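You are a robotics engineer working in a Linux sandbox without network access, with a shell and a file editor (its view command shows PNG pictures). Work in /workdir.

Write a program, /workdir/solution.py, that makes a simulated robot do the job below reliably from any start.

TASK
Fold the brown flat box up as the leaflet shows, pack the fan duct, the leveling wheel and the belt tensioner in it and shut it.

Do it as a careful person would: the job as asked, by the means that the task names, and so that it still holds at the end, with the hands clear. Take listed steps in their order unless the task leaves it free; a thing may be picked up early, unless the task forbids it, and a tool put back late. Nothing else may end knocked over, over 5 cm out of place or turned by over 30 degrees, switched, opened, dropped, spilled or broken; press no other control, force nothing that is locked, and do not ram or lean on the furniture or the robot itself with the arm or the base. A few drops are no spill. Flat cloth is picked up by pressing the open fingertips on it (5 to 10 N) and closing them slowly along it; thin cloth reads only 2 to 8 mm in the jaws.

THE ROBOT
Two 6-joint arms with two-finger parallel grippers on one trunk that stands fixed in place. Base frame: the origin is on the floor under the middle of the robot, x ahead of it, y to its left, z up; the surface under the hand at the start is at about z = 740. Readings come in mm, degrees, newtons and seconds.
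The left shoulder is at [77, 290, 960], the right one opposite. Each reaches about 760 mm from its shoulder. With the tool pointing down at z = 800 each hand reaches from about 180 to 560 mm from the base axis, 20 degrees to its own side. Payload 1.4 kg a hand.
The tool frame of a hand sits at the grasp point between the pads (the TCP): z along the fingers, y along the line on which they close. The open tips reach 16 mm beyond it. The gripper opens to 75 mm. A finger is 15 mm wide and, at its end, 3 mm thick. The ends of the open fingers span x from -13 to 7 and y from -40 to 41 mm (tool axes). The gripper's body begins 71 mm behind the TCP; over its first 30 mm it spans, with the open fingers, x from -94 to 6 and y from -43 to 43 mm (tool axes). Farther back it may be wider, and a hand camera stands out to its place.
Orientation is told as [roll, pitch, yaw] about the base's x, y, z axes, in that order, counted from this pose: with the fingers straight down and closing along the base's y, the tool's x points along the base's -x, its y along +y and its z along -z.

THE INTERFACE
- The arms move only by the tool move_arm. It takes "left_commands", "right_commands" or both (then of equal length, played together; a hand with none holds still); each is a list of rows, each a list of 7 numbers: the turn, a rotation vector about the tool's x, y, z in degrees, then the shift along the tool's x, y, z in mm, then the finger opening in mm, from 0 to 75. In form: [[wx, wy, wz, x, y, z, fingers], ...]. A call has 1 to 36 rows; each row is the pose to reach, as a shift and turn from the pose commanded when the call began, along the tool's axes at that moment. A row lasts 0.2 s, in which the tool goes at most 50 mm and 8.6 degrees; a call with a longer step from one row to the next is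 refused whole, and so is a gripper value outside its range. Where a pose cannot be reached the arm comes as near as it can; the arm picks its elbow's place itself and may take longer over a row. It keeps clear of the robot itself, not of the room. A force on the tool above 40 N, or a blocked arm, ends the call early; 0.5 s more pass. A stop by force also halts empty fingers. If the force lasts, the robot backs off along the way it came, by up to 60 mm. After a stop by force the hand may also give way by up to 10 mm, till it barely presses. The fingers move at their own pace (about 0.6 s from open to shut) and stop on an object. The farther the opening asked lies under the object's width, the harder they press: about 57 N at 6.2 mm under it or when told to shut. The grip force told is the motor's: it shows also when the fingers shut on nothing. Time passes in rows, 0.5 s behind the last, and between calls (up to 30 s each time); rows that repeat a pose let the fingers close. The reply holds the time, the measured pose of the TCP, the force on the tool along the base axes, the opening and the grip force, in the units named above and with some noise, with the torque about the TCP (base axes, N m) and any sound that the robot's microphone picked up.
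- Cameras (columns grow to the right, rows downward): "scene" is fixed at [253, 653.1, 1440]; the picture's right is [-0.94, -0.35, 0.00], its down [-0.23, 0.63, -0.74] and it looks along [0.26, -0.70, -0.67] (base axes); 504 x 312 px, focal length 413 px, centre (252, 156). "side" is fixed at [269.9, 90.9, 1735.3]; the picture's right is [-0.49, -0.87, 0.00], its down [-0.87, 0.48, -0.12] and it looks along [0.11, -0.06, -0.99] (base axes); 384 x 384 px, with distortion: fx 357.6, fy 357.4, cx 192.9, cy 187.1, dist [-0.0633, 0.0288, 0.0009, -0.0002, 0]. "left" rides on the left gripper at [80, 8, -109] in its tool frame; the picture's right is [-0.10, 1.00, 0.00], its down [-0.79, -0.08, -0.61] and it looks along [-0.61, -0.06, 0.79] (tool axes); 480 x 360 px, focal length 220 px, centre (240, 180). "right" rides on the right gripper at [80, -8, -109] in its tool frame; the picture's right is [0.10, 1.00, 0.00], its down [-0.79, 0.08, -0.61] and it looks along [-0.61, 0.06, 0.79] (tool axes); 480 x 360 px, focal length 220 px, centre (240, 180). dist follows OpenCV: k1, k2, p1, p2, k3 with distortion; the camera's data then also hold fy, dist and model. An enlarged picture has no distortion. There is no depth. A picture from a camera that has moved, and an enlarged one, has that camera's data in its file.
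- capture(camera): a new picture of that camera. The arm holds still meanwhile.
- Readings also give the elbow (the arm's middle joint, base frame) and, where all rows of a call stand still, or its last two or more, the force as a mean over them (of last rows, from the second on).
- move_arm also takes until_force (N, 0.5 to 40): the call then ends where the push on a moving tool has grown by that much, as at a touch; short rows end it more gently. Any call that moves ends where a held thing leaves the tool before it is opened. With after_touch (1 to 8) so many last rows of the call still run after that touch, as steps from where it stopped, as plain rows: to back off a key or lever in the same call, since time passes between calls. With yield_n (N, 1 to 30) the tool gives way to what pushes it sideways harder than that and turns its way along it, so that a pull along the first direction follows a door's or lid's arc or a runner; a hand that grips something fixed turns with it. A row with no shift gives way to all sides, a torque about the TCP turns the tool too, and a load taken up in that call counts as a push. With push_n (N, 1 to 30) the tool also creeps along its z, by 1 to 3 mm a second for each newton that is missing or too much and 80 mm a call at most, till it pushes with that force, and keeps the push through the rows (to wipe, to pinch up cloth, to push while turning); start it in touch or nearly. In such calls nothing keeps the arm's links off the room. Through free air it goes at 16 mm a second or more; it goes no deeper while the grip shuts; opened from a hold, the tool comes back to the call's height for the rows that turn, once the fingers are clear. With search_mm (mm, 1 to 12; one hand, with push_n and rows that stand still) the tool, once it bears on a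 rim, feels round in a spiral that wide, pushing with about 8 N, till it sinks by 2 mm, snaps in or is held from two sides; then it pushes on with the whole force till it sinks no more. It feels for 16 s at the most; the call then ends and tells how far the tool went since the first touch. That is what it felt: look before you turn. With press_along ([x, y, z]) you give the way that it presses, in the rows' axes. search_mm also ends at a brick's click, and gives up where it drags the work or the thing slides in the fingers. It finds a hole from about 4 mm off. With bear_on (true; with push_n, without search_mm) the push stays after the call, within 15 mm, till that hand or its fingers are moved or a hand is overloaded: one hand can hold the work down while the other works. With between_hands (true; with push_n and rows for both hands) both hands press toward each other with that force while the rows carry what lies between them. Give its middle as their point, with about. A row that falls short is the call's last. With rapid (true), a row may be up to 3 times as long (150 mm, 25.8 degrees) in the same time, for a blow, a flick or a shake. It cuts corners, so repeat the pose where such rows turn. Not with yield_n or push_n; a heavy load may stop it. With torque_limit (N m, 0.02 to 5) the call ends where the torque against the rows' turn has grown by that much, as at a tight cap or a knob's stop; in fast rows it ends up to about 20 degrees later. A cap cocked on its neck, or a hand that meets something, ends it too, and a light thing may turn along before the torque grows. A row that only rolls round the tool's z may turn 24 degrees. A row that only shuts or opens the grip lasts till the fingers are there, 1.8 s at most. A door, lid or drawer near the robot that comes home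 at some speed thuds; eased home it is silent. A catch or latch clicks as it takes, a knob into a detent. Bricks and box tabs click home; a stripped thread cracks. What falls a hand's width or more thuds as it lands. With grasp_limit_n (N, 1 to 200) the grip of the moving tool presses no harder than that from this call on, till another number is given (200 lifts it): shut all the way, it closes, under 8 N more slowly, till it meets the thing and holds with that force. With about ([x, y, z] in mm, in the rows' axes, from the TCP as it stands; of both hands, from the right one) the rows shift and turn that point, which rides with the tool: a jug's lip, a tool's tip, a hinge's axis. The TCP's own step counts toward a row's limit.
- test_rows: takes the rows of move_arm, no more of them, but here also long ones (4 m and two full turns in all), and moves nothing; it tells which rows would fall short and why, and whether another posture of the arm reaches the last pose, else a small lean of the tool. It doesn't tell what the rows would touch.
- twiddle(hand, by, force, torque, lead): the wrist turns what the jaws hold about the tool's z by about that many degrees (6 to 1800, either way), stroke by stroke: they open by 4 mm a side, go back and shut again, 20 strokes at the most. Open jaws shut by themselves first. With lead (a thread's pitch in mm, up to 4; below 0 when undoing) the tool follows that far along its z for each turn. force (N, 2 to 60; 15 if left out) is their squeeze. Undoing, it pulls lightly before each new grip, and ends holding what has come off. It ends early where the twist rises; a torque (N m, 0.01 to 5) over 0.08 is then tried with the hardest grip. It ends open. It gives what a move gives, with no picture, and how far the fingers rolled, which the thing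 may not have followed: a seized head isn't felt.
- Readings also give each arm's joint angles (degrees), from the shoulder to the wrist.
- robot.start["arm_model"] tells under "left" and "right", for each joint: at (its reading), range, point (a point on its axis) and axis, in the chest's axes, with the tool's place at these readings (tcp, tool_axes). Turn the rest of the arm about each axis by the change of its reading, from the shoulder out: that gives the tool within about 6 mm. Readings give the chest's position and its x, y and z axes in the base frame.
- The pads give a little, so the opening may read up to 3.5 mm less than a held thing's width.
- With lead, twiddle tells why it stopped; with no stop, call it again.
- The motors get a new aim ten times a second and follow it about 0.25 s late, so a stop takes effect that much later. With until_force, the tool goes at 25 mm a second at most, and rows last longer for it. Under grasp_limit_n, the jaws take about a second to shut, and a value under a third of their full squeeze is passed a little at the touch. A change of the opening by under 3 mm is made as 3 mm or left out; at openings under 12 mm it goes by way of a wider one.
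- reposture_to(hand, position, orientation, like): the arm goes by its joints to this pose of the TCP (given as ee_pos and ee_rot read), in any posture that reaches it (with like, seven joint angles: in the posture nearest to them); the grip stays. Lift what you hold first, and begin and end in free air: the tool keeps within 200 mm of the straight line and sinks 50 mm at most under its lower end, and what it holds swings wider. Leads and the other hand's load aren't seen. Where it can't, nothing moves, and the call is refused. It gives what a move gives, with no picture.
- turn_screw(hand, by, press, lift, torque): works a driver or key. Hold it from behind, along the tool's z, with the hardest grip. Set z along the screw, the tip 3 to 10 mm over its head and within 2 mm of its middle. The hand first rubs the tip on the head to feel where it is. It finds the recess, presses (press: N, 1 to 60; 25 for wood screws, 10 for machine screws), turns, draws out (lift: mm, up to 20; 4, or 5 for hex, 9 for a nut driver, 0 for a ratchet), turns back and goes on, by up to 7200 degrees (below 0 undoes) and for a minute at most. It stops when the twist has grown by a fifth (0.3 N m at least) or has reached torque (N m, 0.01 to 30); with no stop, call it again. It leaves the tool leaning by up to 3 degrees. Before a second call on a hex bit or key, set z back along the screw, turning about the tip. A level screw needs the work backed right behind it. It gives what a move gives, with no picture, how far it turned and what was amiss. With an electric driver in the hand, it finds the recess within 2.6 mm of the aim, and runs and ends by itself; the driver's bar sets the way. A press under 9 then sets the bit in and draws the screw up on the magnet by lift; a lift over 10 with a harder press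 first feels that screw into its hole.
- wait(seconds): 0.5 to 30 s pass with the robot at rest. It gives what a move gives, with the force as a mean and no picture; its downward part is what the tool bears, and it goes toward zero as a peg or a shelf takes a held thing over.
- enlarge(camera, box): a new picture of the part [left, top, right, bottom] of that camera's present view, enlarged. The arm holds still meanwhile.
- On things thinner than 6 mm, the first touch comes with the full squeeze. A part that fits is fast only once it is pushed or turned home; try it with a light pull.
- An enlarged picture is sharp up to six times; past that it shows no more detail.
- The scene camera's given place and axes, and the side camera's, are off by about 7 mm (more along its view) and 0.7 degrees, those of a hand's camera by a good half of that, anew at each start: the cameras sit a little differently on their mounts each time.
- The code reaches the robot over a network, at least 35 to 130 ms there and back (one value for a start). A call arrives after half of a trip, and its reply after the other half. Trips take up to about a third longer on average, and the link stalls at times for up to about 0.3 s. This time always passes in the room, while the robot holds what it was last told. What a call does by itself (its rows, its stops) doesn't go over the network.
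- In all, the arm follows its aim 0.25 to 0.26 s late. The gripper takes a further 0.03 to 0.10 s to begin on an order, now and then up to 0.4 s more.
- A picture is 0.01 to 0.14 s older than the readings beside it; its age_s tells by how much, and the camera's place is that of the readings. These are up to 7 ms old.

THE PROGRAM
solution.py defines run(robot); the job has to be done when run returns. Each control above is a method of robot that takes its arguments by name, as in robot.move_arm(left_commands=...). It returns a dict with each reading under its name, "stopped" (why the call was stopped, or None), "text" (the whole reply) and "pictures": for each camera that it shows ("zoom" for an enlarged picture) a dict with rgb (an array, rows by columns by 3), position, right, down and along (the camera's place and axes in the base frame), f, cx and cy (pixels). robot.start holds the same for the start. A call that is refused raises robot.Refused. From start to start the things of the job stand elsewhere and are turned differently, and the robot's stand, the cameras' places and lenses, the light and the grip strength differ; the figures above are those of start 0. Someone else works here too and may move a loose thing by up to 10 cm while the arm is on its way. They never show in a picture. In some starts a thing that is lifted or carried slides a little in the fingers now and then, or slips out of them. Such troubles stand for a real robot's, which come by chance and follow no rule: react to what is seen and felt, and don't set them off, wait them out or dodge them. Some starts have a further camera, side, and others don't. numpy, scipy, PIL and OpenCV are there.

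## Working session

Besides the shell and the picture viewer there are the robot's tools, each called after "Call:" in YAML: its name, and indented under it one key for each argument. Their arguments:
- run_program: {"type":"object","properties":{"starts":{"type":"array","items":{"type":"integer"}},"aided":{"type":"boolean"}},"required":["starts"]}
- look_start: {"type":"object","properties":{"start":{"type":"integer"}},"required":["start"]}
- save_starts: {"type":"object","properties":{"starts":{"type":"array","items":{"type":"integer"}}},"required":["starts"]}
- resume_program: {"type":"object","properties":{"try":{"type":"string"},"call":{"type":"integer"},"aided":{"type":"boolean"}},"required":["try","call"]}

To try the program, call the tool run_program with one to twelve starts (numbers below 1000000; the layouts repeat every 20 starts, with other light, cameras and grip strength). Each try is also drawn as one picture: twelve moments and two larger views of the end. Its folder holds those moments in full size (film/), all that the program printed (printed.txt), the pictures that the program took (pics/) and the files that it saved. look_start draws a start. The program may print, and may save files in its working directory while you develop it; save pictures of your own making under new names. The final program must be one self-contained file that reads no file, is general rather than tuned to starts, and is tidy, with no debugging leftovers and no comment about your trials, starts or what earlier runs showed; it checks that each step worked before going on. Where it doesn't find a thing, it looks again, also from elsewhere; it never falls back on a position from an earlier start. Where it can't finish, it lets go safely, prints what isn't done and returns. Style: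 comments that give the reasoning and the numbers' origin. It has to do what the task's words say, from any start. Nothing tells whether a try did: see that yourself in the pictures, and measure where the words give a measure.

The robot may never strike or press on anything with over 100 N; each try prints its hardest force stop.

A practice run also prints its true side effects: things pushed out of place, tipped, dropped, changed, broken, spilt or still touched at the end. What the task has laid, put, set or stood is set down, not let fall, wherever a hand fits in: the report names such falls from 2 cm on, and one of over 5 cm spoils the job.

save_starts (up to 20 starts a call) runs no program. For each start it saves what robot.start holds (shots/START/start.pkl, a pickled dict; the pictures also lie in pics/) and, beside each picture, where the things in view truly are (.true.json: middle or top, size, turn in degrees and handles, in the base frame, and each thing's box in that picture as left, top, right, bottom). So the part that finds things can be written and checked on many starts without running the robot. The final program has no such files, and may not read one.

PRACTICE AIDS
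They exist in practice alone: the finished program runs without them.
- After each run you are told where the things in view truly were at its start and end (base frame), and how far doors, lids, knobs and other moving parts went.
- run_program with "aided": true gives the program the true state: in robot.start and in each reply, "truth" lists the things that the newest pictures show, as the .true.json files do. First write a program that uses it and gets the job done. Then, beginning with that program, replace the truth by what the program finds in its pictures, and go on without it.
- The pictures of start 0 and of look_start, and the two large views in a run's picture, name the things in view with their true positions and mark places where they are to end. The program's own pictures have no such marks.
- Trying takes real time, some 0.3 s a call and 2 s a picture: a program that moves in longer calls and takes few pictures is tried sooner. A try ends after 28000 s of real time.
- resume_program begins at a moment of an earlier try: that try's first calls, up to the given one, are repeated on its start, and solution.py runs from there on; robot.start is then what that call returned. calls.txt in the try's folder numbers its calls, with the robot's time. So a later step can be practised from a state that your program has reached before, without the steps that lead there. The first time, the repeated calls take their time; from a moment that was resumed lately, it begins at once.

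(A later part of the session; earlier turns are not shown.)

Call:
run_program:
  starts: [0,1,3,5,6,15]
  aided: true

```text
start 0: the program ran to its end; ended at 53 s after 36 calls; force stops 0; side effects: none; picture: runs/049_start0/film.png
truly, at the start (base frame, mm): brown flat box middle [347.0, 92.0, 741.0], turned -83.0 degrees; fan duct middle [334.0, -163.0, 753.0], turned -74.0 degrees; brown flat box inside top [349.0, 92.0, 743.0], turned -83.0 degrees; leveling wheel middle [412.0, -148.0, 753.0], turned -80.0 degrees; belt tensioner middle [491.0, -134.0, 753.0], turned -88.0 degrees; spares tray middle [412.0, -148.0, 744.0], turned -80.0 degrees; brown flat box left side middle [335.0, 195.0, 741.0], turned to 0.0 degrees (shut 90.0, open 0.0); brown flat box front wall middle [260.0, 82.0, 741.0], turned to -0.0 degrees (shut 90.0, open 0.0); brown flat box left front ear middle [245.0, 184.0, 741.0], turned to -0.0 degrees (shut 90.0, open 0.0); brown flat box wall top middle [235.0, 79.0, 741.0], turned to -0.0 degrees (shut 90.0, open 0.0); brown flat box inner wall middle [211.0, 76.0, 741.0], turned to 0.0 degrees (shut 90.0, open 0.0); brown flat box left back ear middle [422.0, 205.0, 741.0], turned to 0.0 degrees (shut 90.0, open 0.0); brown flat box back wall middle [435.0, 103.0, 741.0], turned to -0.0 degrees (shut 90.0, open 0.0); brown flat box right side middle [360.0, -10.0, 741.0], turned to 0.0 degrees (shut 90.0, open 0.0); brown flat box right front ear middle [270.0, -21.0, 741.0], turned to -0.0 degrees (shut 90.0, open 0.0); brown flat box right back ear middle [447.0, 1.0, 741.0], turned to 0.0 degrees (shut 90.0, open 0.0)
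truly, at the end (base frame, mm): brown flat box middle [347.0, 92.0, 742.0], turned -83.0 degrees; fan duct middle [334.0, -163.0, 753.0], turned -74.0 degrees; brown flat box inside top [349.0, 92.0, 743.0], turned -83.0 degrees; leveling wheel middle [412.0, -148.0, 753.0], turned -80.0 degrees; belt tensioner middle [491.0, -134.0, 753.0], turned -88.0 degrees; brown flat box front wall middle [259.0, 81.0, 741.0], turned to 0.0 degrees (shut 90.0, open 0.0); brown flat box back wall middle [435.0, 103.0, 742.0], turned to 0.0 degrees (shut 90.0, open 0.0); brown flat box right side middle [360.0, -10.0, 742.0], turned to 0.1 degrees (shut 90.0, open 0.0); brown flat box wall top middle [235.0, 78.0, 741.0], turned to -0.0 degrees (shut 90.0, open 0.0); brown flat box left side middle [335.0, 194.0, 742.0], turned to 0.1 degrees (shut 90.0, open 0.0); brown flat box right front ear middle [270.0, -21.0, 742.0], turned to -0.0 degrees (shut 90.0, open 0.0); brown flat box right back ear middle [446.0, 0.0, 742.0], turned to 0.1 degrees (shut 90.0, open 0.0); brown flat box inner wall middle [210.0, 75.0, 741.0], turned to -0.0 degrees (shut 90.0, open 0.0); brown flat box left front ear middle [245.0, 183.0, 742.0], turned to -0.0 degrees (shut 90.0, open 0.0); brown flat box left back ear middle [422.0, 205.0, 742.0], turned to 0.1 degrees (shut 90.0, open 0.0); brown flat box lid middle [517.0, 113.0, 742.0], turned to -0.0 degrees (shut 90.0, open 0.0)
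truly, parts that move: brown flat box left side turns from 90 (shut) to 0 (open) degrees: 0 at the start, 0 to 0.1 on the way, 0.1 at the end; brown flat box front wall turns from 90 (shut) to 0 (open) degrees: -0 at the start, -0 to -0 on the way, 0 at the end; brown flat box left front ear turns from 90 (shut) to 0 (open) degrees: -0 at the start, -0 to -0 on the way, -0 at the end; brown flat box wall top turns from 90 (shut) to 0 (open) degrees: -0 at the start, -0 to -0 on the way, -0 at the end; brown flat box inner wall turns from 90 (shut) to 0 (open) degrees: 0 at the start, 0 to 0 on the way, -0 at the end; brown flat box left back ear turns from 90 (shut) to 0 (open) degrees: 0 at the start, 0 to 0.1 on the way, 0.1 at the end; brown flat box back wall turns from 90 (shut) to 0 (open) degrees: -0 at the start, -0 to 0.1 on the way, 0 at the end; brown flat box right side turns from 90 (shut) to 0 (open) degrees: 0 at the start, 0 to 0.1 on the way, 0.1 at the end
left 5 skip
right 0 skip
right 1 skip
right 3 skip
right 4 skip
right 7 skip
t 52.7

start 1: the program ran to its end; ended at 51 s after 36 calls; force stops 0; side effects: none; picture: runs/049_start1/film.png
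truly, at the start (base frame, mm): brown flat box middle [329.0, 150.0, 741.0], turned -106.0 degrees; fan duct middle [351.0, -102.0, 753.0], turned -106.0 degrees; brown flat box inside top [331.0, 149.0, 743.0], turned -106.0 degrees; leveling wheel middle [425.0, -132.0, 753.0], turned -112.0 degrees; belt tensioner middle [499.0, -162.0, 753.0], turned -120.0 degrees; brown flat box left side middle [357.0, 249.0, 741.0], turned to 0.0 degrees (shut 90.0, open 0.0); brown flat box back wall middle [414.0, 126.0, 741.0], turned to -0.0 degrees (shut 90.0, open 0.0); folded green t-shirt middle [280.0, -628.0, 750.0], turned -1.0 degrees; brown flat box left back ear middle [442.0, 225.0, 741.0], turned to 0.0 degrees (shut 90.0, open 0.0); brown flat box front wall middle [244.0, 174.0, 741.0], turned to -0.0 degrees (shut 90.0, open 0.0); brown flat box left front ear middle [271.0, 274.0, 741.0], turned to -0.0 degrees (shut 90.0, open 0.0); brown flat box wall top middle [220.0, 181.0, 741.0], turned to -0.0 degrees (shut 90.0, open 0.0); brown flat box right side middle [301.0, 51.0, 741.0], turned to 0.0 degrees (shut 90.0, open 0.0); brown flat box right back ear middle [385.0, 27.0, 741.0], turned to 0.0 degrees (shut 90.0, open 0.0); brown flat box lid middle [494.0, 103.0, 741.0], turned to -0.0 degrees (shut 90.0, open 0.0); brown flat box inner wall middle [197.0, 188.0, 741.0], turned to 0.0 degrees (shut 90.0, open 0.0)
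truly, at the end (base frame, mm): brown flat box middle [329.0, 150.0, 741.0], turned -106.0 degrees; fan duct middle [351.0, -102.0, 753.0], turned -106.0 degrees; brown flat box inside top [331.0, 149.0, 743.0], turned -106.0 degrees; leveling wheel middle [425.0, -132.0, 753.0], turned -112.0 degrees; belt tensioner middle [499.0, -162.0, 753.0], turned -120.0 degrees; brown flat box front wall middle [244.0, 174.0, 742.0], turned to 0.0 degrees (shut 90.0, open 0.0); brown flat box left side middle [357.0, 249.0, 742.0], turned to 0.1 degrees (shut 90.0, open 0.0); brown flat box back wall middle [414.0, 126.0, 742.0], turned to 0.1 degrees (shut 90.0, open 0.0); brown flat box wall top middle [220.0, 181.0, 742.0], turned to -0.0 degrees (shut 90.0, open 0.0); brown flat box right side middle [301.0, 51.0, 742.0], turned to 0.0 degrees (shut 90.0, open 0.0); brown flat box left front ear middle [270.0, 274.0, 742.0], turned to 0.0 degrees (shut 90.0, open 0.0); brown flat box inner wall middle [197.0, 188.0, 742.0], turned to -0.0 degrees (shut 90.0, open 0.0); brown flat box right front ear middle [214.0, 76.0, 742.0], turned to 0.0 degrees (shut 90.0, open 0.0); brown flat box left back ear middle [442.0, 225.0, 742.0], turned to 0.1 degrees (shut 90.0, open 0.0); brown flat box right back ear middle [385.0, 27.0, 742.0], turned to 0.1 degrees (shut 90.0, open 0.0); brown flat box lid middle [494.0, 103.0, 742.0], turned to -0.1 degrees (shut 90.0, open 0.0)
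truly, parts that move: brown flat box left side turns from 90 (shut) to 0 (open) degrees: 0 at the start, 0 to 0.1 on the way, 0.1 at the end; brown flat box back wall turns from 90 (shut) to 0 (open) degrees: -0 at the start, -0 to 0.1 on the way, 0.1 at the end; brown flat box left back ear turns from 90 (shut) to 0 (open) degrees: 0 at the start, 0 to 0.1 on the way, 0.1 at the end; brown flat box front wall turns from 90 (shut) to 0 (open) degrees: -0 at the start, -0 to -0 on the way, 0 at the end; brown flat box left front ear turns from 90 (shut) to 0 (open) degrees: -0 at the start, -0 to -0 on the way, 0 at the end; brown flat box wall top turns from 90 (shut) to 0 (open) degrees: -0 at the start, -0 to -0 on the way, -0 at the end; brown flat box right side turns from 90 (shut) to 0 (open) degrees: 0 at the start, 0 to 0 on the way, 0 at the end; brown flat box right back ear turns from 90 (shut) to 0 (open) degrees: 0 at the start, 0 to 0.1 on the way, 0.1 at the end
left 5 skip
right 0 skip
right 1 skip
right 3 skip
right 4 skip
right 7 skip
t 50.9

start 3: the program ran to its end; ended at 50 s after 36 calls; force stops 0; side effects: none; picture: runs/049_start3/film.png
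truly, at the start (base frame, mm): brown flat box middle [326.0, 135.0, 741.0], turned -78.0 degrees; fan duct middle [326.0, -135.0, 753.0], turned -89.0 degrees; brown flat box inside top [328.0, 135.0, 743.0], turned -78.0 degrees; leveling wheel middle [406.0, -142.0, 753.0], turned -95.0 degrees; belt tensioner middle [485.0, -148.0, 753.0], turned -103.0 degrees; spares tray middle [406.0, -142.0, 744.0], turned -95.0 degrees; brown flat box front wall middle [239.0, 117.0, 741.0], turned to -0.0 degrees (shut 90.0, open 0.0); brown flat box wall top middle [215.0, 112.0, 741.0], turned to -0.0 degrees (shut 90.0, open 0.0); brown flat box inner wall middle [191.0, 107.0, 741.0], turned to 0.0 degrees (shut 90.0, open 0.0); brown flat box right front ear middle [258.0, 16.0, 741.0], turned to -0.0 degrees (shut 90.0, open 0.0); brown flat box right side middle [346.0, 34.0, 741.0], turned to 0.0 degrees (shut 90.0, open 0.0); brown flat box left front ear middle [217.0, 218.0, 741.0], turned to -0.0 degrees (shut 90.0, open 0.0); brown flat box left side middle [305.0, 236.0, 741.0], turned to 0.0 degrees (shut 90.0, open 0.0); brown flat box back wall middle [412.0, 152.0, 741.0], turned to -0.0 degrees (shut 90.0, open 0.0); brown flat box right back ear middle [432.0, 51.0, 741.0], turned to 0.0 degrees (shut 90.0, open 0.0); brown flat box left back ear middle [391.0, 253.0, 741.0], turned to 0.0 degrees (shut 90.0, open 0.0)
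truly, at the end (base frame, mm): brown flat box middle [326.0, 135.0, 741.0], turned -78.0 degrees; fan duct middle [326.0, -135.0, 753.0], turned -89.0 degrees; brown flat box inside top [328.0, 135.0, 743.0], turned -78.0 degrees; leveling wheel middle [406.0, -142.0, 753.0], turned -95.0 degrees; belt tensioner middle [485.0, -148.0, 753.0], turned -103.0 degrees; brown flat box front wall middle [239.0, 117.0, 742.0], turned to -0.0 degrees (shut 90.0, open 0.0); brown flat box right side middle [346.0, 34.0, 742.0], turned to 0.1 degrees (shut 90.0, open 0.0); brown flat box back wall middle [412.0, 152.0, 742.0], turned to 0.0 degrees (shut 90.0, open 0.0); brown flat box wall top middle [215.0, 112.0, 742.0], turned to -0.0 degrees (shut 90.0, open 0.0); brown flat box left side middle [305.0, 236.0, 742.0], turned to 0.1 degrees (shut 90.0, open 0.0); brown flat box right front ear middle [258.0, 16.0, 742.0], turned to -0.0 degrees (shut 90.0, open 0.0); brown flat box right back ear middle [432.0, 51.0, 742.0], turned to 0.1 degrees (shut 90.0, open 0.0); brown flat box inner wall middle [191.0, 107.0, 742.0], turned to -0.0 degrees (shut 90.0, open 0.0); brown flat box left front ear middle [217.0, 218.0, 742.0], turned to -0.0 degrees (shut 90.0, open 0.0); brown flat box left back ear middle [391.0, 253.0, 742.0], turned to 0.1 degrees (shut 90.0, open 0.0); brown flat box lid middle [494.0, 169.0, 742.0], turned to -0.0 degrees (shut 90.0, open 0.0)
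truly, parts that move: brown flat box front wall turns from 90 (shut) to 0 (open) degrees: -0 at the start, -0 to -0 on the way, -0 at the end; brown flat box wall top turns from 90 (shut) to 0 (open) degrees: -0 at the start, -0 to -0 on the way, -0 at the end; brown flat box inner wall turns from 90 (shut) to 0 (open) degrees: 0 at the start, 0 to 0 on the way, -0 at the end; brown flat box right front ear turns from 90 (shut) to 0 (open) degrees: -0 at the start, -0 to -0 on the way, -0 at the end; brown flat box right side turns from 90 (shut) to 0 (open) degrees: 0 at the start, 0 to 0.1 on the way, 0.1 at the end; brown flat box left front ear turns from 90 (shut) to 0 (open) degrees: -0 at the start, -0 to -0 on the way, -0 at the end; brown flat box left side turns from 90 (shut) to 0 (open) degrees: 0 at the start, 0 to 0.1 on the way, 0.1 at the end; brown flat box back wall turns from 90 (shut) to 0 (open) degrees: -0 at the start, -0 to 0.1 on the way, 0 at the end
left 5 skip
right 0 skip
right 1 skip
right 3 skip
right 4 skip
right 7 skip
t 50.4

start 5: the program ran to its end; ended at 56 s after 36 calls; force stops 0; side effects: none; picture: runs/049_start5/film.png
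truly, at the start (base frame, mm): brown flat box middle [345.0, 157.0, 741.0], turned -84.0 degrees; fan duct middle [330.0, -105.0, 753.0], turned -98.0 degrees; brown flat box inside top [347.0, 158.0, 743.0], turned -84.0 degrees; leveling wheel middle [407.0, -124.0, 753.0], turned -104.0 degrees; belt tensioner middle [485.0, -144.0, 753.0], turned -112.0 degrees; brown flat box back wall middle [433.0, 167.0, 741.0], turned to -0.0 degrees (shut 90.0, open 0.0); brown flat box left side middle [335.0, 260.0, 741.0], turned to 0.0 degrees (shut 90.0, open 0.0); spares tray middle [407.0, -124.0, 744.0], turned -104.0 degrees; brown flat box front wall middle [258.0, 148.0, 741.0], turned to -0.0 degrees (shut 90.0, open 0.0); brown flat box right side middle [356.0, 55.0, 741.0], turned to 0.0 degrees (shut 90.0, open 0.0); brown flat box left back ear middle [422.0, 269.0, 741.0], turned to 0.0 degrees (shut 90.0, open 0.0); brown flat box wall top middle [233.0, 145.0, 741.0], turned to -0.0 degrees (shut 90.0, open 0.0); brown flat box right back ear middle [444.0, 64.0, 741.0], turned to 0.0 degrees (shut 90.0, open 0.0); brown flat box left front ear middle [245.0, 250.0, 741.0], turned to -0.0 degrees (shut 90.0, open 0.0); brown flat box right front ear middle [267.0, 45.0, 741.0], turned to -0.0 degrees (shut 90.0, open 0.0); brown flat box inner wall middle [209.0, 143.0, 741.0], turned to 0.0 degrees (shut 90.0, open 0.0)
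truly, at the end (base frame, mm): brown flat box middle [345.0, 157.0, 741.0], turned -84.0 degrees; fan duct middle [330.0, -105.0, 753.0], turned -98.0 degrees; brown flat box inside top [347.0, 157.0, 743.0], turned -84.0 degrees; leveling wheel middle [407.0, -124.0, 753.0], turned -104.0 degrees; belt tensioner middle [485.0, -144.0, 753.0], turned -112.0 degrees; brown flat box front wall middle [258.0, 148.0, 742.0], turned to 0.1 degrees (shut 90.0, open 0.0); brown flat box back wall middle [433.0, 167.0, 742.0], turned to 0.2 degrees (shut 90.0, open 0.0); brown flat box right side middle [356.0, 54.0, 742.0], turned to 0.1 degrees (shut 90.0, open 0.0); brown flat box left side middle [334.0, 260.0, 742.0], turned to 0.1 degrees (shut 90.0, open 0.0); brown flat box wall top middle [233.0, 145.0, 742.0], turned to -0.0 degrees (shut 90.0, open 0.0); brown flat box right front ear middle [267.0, 45.0, 742.0], turned to -0.0 degrees (shut 90.0, open 0.0); brown flat box inner wall middle [209.0, 142.0, 742.0], turned to -0.0 degrees (shut 90.0, open 0.0); brown flat box right back ear middle [444.0, 64.0, 742.0], turned to 0.1 degrees (shut 90.0, open 0.0); brown flat box left front ear middle [245.0, 250.0, 742.0], turned to -0.0 degrees (shut 90.0, open 0.0); brown flat box left back ear middle [421.0, 269.0, 742.0], turned to 0.1 degrees (shut 90.0, open 0.0); brown flat box lid middle [516.0, 175.0, 742.0], turned to -0.3 degrees (shut 90.0, open 0.0)
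truly, parts that move: brown flat box back wall turns from 90 (shut) to 0 (open) degrees: -0 at the start, -0 to 0.3 on the way, 0.2 at the end; brown flat box left side turns from 90 (shut) to 0 (open) degrees: 0 at the start, 0 to 0.1 on the way, 0.1 at the end; brown flat box front wall turns from 90 (shut) to 0 (open) degrees: -0 at the start, -0 to 0.1 on the way, 0.1 at the end; brown flat box right side turns from 90 (shut) to 0 (open) degrees: 0 at the start, 0 to 0.1 on the way, 0.1 at the end; brown flat box left back ear turns from 90 (shut) to 0 (open) degrees: 0 at the start, 0 to 0.1 on the way, 0.1 at the end; brown flat box wall top turns from 90 (shut) to 0 (open) degrees: -0 at the start, -0 to -0 on the way, -0 at the end; brown flat box right back ear turns from 90 (shut) to 0 (open) degrees: 0 at the start, 0 to 0.1 on the way, 0.1 at the end; brown flat box left front ear turns from 90 (shut) to 0 (open) degrees: -0 at the start, -0 to -0 on the way, -0 at the end
left 5 skip
right 0 skip
right 1 skip
right 3 skip
right 4 skip
right 7 skip
t 55.4

start 6: the program ran to its end; ended at 51 s after 36 calls; force stops 0; side effects: none; picture: runs/049_start6/film.png
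truly, at the start (base frame, mm): brown flat box middle [343.0, 132.0, 741.0], turned -84.0 degrees; fan duct middle [331.0, -127.0, 753.0], turned -74.0 degrees; brown flat box inside top [345.0, 132.0, 743.0], turned -84.0 degrees; leveling wheel middle [410.0, -113.0, 753.0], turned -80.0 degrees; belt tensioner middle [489.0, -100.0, 753.0], turned -88.0 degrees; brown flat box left side middle [333.0, 235.0, 741.0], turned to 0.0 degrees (shut 90.0, open 0.0); brown flat box back wall middle [431.0, 141.0, 741.0], turned to -0.0 degrees (shut 90.0, open 0.0); brown flat box left back ear middle [420.0, 243.0, 741.0], turned to 0.0 degrees (shut 90.0, open 0.0); brown flat box front wall middle [256.0, 123.0, 741.0], turned to -0.0 degrees (shut 90.0, open 0.0); brown flat box left front ear middle [243.0, 225.0, 741.0], turned to -0.0 degrees (shut 90.0, open 0.0); brown flat box wall top middle [231.0, 121.0, 741.0], turned to -0.0 degrees (shut 90.0, open 0.0); brown flat box right side middle [354.0, 29.0, 741.0], turned to 0.0 degrees (shut 90.0, open 0.0); brown flat box right back ear middle [441.0, 39.0, 741.0], turned to 0.0 degrees (shut 90.0, open 0.0); brown flat box lid middle [514.0, 149.0, 741.0], turned to -0.0 degrees (shut 90.0, open 0.0); brown flat box inner wall middle [206.0, 118.0, 741.0], turned to 0.0 degrees (shut 90.0, open 0.0); brown flat box left lid wing middle [507.0, 242.0, 741.0], turned to 0.0 degrees (shut 90.0, open 0.0)
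truly, at the end (base frame, mm): brown flat box middle [343.0, 132.0, 741.0], turned -84.0 degrees; fan duct middle [331.0, -127.0, 753.0], turned -74.0 degrees; brown flat box inside top [345.0, 132.0, 743.0], turned -84.0 degrees; leveling wheel middle [410.0, -113.0, 753.0], turned -80.0 degrees; belt tensioner middle [489.0, -100.0, 753.0], turned -88.0 degrees; brown flat box front wall middle [255.0, 123.0, 742.0], turned to 0.0 degrees (shut 90.0, open 0.0); brown flat box back wall middle [431.0, 141.0, 742.0], turned to 0.0 degrees (shut 90.0, open 0.0); brown flat box right side middle [354.0, 29.0, 742.0], turned to 0.0 degrees (shut 90.0, open 0.0); brown flat box left side middle [333.0, 235.0, 742.0], turned to 0.1 degrees (shut 90.0, open 0.0); brown flat box wall top middle [231.0, 120.0, 742.0], turned to -0.0 degrees (shut 90.0, open 0.0); brown flat box right front ear middle [264.0, 20.0, 742.0], turned to 0.0 degrees (shut 90.0, open 0.0); brown flat box inner wall middle [206.0, 118.0, 742.0], turned to -0.0 degrees (shut 90.0, open 0.0); brown flat box right back ear middle [441.0, 38.0, 742.0], turned to 0.1 degrees (shut 90.0, open 0.0); brown flat box left front ear middle [243.0, 225.0, 742.0], turned to 0.0 degrees (shut 90.0, open 0.0); brown flat box left back ear middle [420.0, 243.0, 742.0], turned to 0.1 degrees (shut 90.0, open 0.0); brown flat box lid middle [514.0, 149.0, 742.0], turned to -0.0 degrees (shut 90.0, open 0.0)
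truly, parts that move: brown flat box left side turns from 90 (shut) to 0 (open) degrees: 0 at the start, 0 to 0.1 on the way, 0.1 at the end; brown flat box back wall turns from 90 (shut) to 0 (open) degrees: -0 at the start, -0 to 0.1 on the way, 0 at the end; brown flat box left back ear turns from 90 (shut) to 0 (open) degrees: 0 at the start, 0 to 0.1 on the way, 0.1 at the end; brown flat box front wall turns from 90 (shut) to 0 (open) degrees: -0 at the start, -0 to -0 on the way, 0 at the end; brown flat box left front ear turns from 90 (shut) to 0 (open) degrees: -0 at the start, -0 to -0 on the way, 0 at the end; brown flat box wall top turns from 90 (shut) to 0 (open) degrees: -0 at the start, -0 to -0 on the way, -0 at the end; brown flat box right side turns from 90 (shut) to 0 (open) degrees: 0 at the start, 0 to 0 on the way, 0 at the end; brown flat box right back ear turns from 90 (shut) to 0 (open) degrees: 0 at the start, 0 to 0.1 on the way, 0.1 at the end
left 5 skip
right 0 skip
right 1 skip
right 3 skip
right 4 skip
right 7 skip
t 50.5

start 15: the program ran to its end; ended at 56 s after 36 calls; force stops 0; side effects: none; picture: runs/049_start15/film.png
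truly, at the start (base frame, mm): brown flat box middle [318.0, 114.0, 741.0], turned -86.0 degrees; fan duct middle [337.0, -98.0, 753.0], turned -105.0 degrees; brown flat box inside top [320.0, 114.0, 743.0], turned -86.0 degrees; leveling wheel middle [412.0, -127.0, 753.0], turned -111.0 degrees; belt tensioner middle [487.0, -155.0, 753.0], turned -119.0 degrees; brown flat box left side middle [311.0, 216.0, 741.0], turned to 0.0 degrees (shut 90.0, open 0.0); brown flat box back wall middle [406.0, 120.0, 741.0], turned to -0.0 degrees (shut 90.0, open 0.0); brown flat box left back ear middle [399.0, 222.0, 741.0], turned to 0.0 degrees (shut 90.0, open 0.0); spares tray middle [412.0, -127.0, 744.0], turned -111.0 degrees; brown flat box right side middle [325.0, 11.0, 741.0], turned to 0.0 degrees (shut 90.0, open 0.0); brown flat box front wall middle [230.0, 108.0, 741.0], turned to -0.0 degrees (shut 90.0, open 0.0); brown flat box lid middle [489.0, 125.0, 741.0], turned to -0.0 degrees (shut 90.0, open 0.0); brown flat box left front ear middle [221.0, 210.0, 741.0], turned to -0.0 degrees (shut 90.0, open 0.0); brown flat box right front ear middle [235.0, 5.0, 741.0], turned to -0.0 degrees (shut 90.0, open 0.0); brown flat box left lid wing middle [486.0, 218.0, 741.0], turned to 0.0 degrees (shut 90.0, open 0.0); brown flat box right back ear middle [413.0, 17.0, 741.0], turned to 0.0 degrees (shut 90.0, open 0.0)
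truly, at the end (base frame, mm): brown flat box middle [318.0, 113.0, 742.0], turned -86.0 degrees; fan duct middle [337.0, -98.0, 753.0], turned -105.0 degrees; brown flat box inside top [320.0, 114.0, 743.0], turned -86.0 degrees; leveling wheel middle [412.0, -127.0, 753.0], turned -111.0 degrees; belt tensioner middle [487.0, -155.0, 753.0], turned -119.0 degrees; brown flat box back wall middle [406.0, 120.0, 741.0], turned to -0.0 degrees (shut 90.0, open 0.0); brown flat box front wall middle [230.0, 107.0, 742.0], turned to 0.0 degrees (shut 90.0, open 0.0); brown flat box right side middle [325.0, 11.0, 742.0], turned to 0.1 degrees (shut 90.0, open 0.0); brown flat box left side middle [311.0, 216.0, 742.0], turned to 0.0 degrees (shut 90.0, open 0.0); brown flat box wall top middle [205.0, 106.0, 742.0], turned to -0.0 degrees (shut 90.0, open 0.0); brown flat box right back ear middle [413.0, 17.0, 742.0], turned to 0.1 degrees (shut 90.0, open 0.0); brown flat box right front ear middle [235.0, 5.0, 742.0], turned to 0.0 degrees (shut 90.0, open 0.0); brown flat box inner wall middle [181.0, 104.0, 742.0], turned to -0.0 degrees (shut 90.0, open 0.0); brown flat box left back ear middle [398.0, 222.0, 742.0], turned to 0.1 degrees (shut 90.0, open 0.0); brown flat box left front ear middle [221.0, 210.0, 742.0], turned to 0.0 degrees (shut 90.0, open 0.0); brown flat box lid middle [489.0, 125.0, 742.0], turned to 0.0 degrees (shut 90.0, open 0.0)
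truly, parts that move: brown flat box left side turns from 90 (shut) to 0 (open) degrees: 0 at the start, 0 to 0 on the way, 0 at the end; brown flat box back wall turns from 90 (shut) to 0 (open) degrees: -0 at the start, -0 to 0.1 on the way, -0 at the end; brown flat box left back ear turns from 90 (shut) to 0 (open) degrees: 0 at the start, 0 to 0.1 on the way, 0.1 at the end; brown flat box right side turns from 90 (shut) to 0 (open) degrees: 0 at the start, 0 to 0.1 on the way, 0.1 at the end; brown flat box front wall turns from 90 (shut) to 0 (open) degrees: -0 at the start, -0 to -0 on the way, 0 at the end; brown flat box lid turns from 90 (shut) to 0 (open) degrees: -0 at the start, -0 to 0.1 on the way, 0 at the end; brown flat box left front ear turns from 90 (shut) to 0 (open) degrees: -0 at the start, -0 to -0 on the way, 0 at the end; brown flat box right front ear turns from 90 (shut) to 0 (open) degrees: -0 at the start, -0 to -0 on the way, 0 at the end
left 5 skip
right 0 skip
right 1 skip
right 3 skip
right 4 skip
right 7 skip
t 55.5
```

```bash
ls -la --time-style=full-iso /workdir/runs/*/log.pkl | tail -8
```

```text
-rw-r--r-- 1 agent agent 11559320 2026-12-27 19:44:54.310817850 +0000 /workdir/runs/047_start0/log.pkl
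-rw-r--r-- 1 agent agent 14088825 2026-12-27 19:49:13.514806210 +0000 /workdir/runs/048_start0/log.pkl
-rw-r--r-- 1 agent agent 10430396 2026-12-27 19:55:27.774789402 +0000 /workdir/runs/049_start0/log.pkl
-rw-r--r-- 1 agent agent 10430205 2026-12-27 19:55:26.558789457 +0000 /workdir/runs/049_start1/log.pkl
-rw-r--r-- 1 agent agent 10430911 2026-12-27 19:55:53.402788251 +0000 /workdir/runs/049_start15/log.pkl
-rw-r--r-- 1 agent agent 10429914 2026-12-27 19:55:25.238789516 +0000 /workdir/runs/049_start3/log.pkl
-rw-r--r-- 1 agent agent 10430526 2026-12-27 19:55:53.686788239 +0000 /workdir/runs/049_start5/log.pkl
-rw-r--r-- 1 agent agent 10430451 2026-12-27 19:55:26.114789477 +0000 /workdir/runs/049_start6/log.pkl
```

```bash
cd /workdir; cat mos.py; python3 mos.py v/a.png 4 1 $(ls runs/049_start1/pics/*.png | grep -v '^.*000_' | head -16); python3 mos.py v/b.png 4 1 runs/024_start0/pics/{044_left,045_right,059_left,060_right,068_left,069_right,080_left,090_left,095_left,096_right,107_right,122_left,123_right,136_left,137_right,158_left}.png
```

```text
import sys
from PIL import Image, ImageDraw
# usage: mos.py out cols scale files...
out,cols,sc=sys.argv[1],int(sys.argv[2]),float(sys.argv[3])
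fs=sys.argv[4:]
ims=[Image.open(f).convert('RGB') for f in fs]
ims=[i.resize((int(i.width*sc),int(i.height*sc)),Image.LANCZOS) for i in ims]
w=max(i.width for i in ims);h=max(i.height for i in ims)
M=Image.new('RGB',(w*cols,h*((len(ims)+cols-1)//cols)))
for k,i in enumerate(ims):
    ImageDraw.Draw(i).text((2,2),fs[k].split('/')[-1][:-4],fill=(255,255,0))
    M.paste(i,((k%cols)*w,(k//cols)*h))
M.save(out)
```

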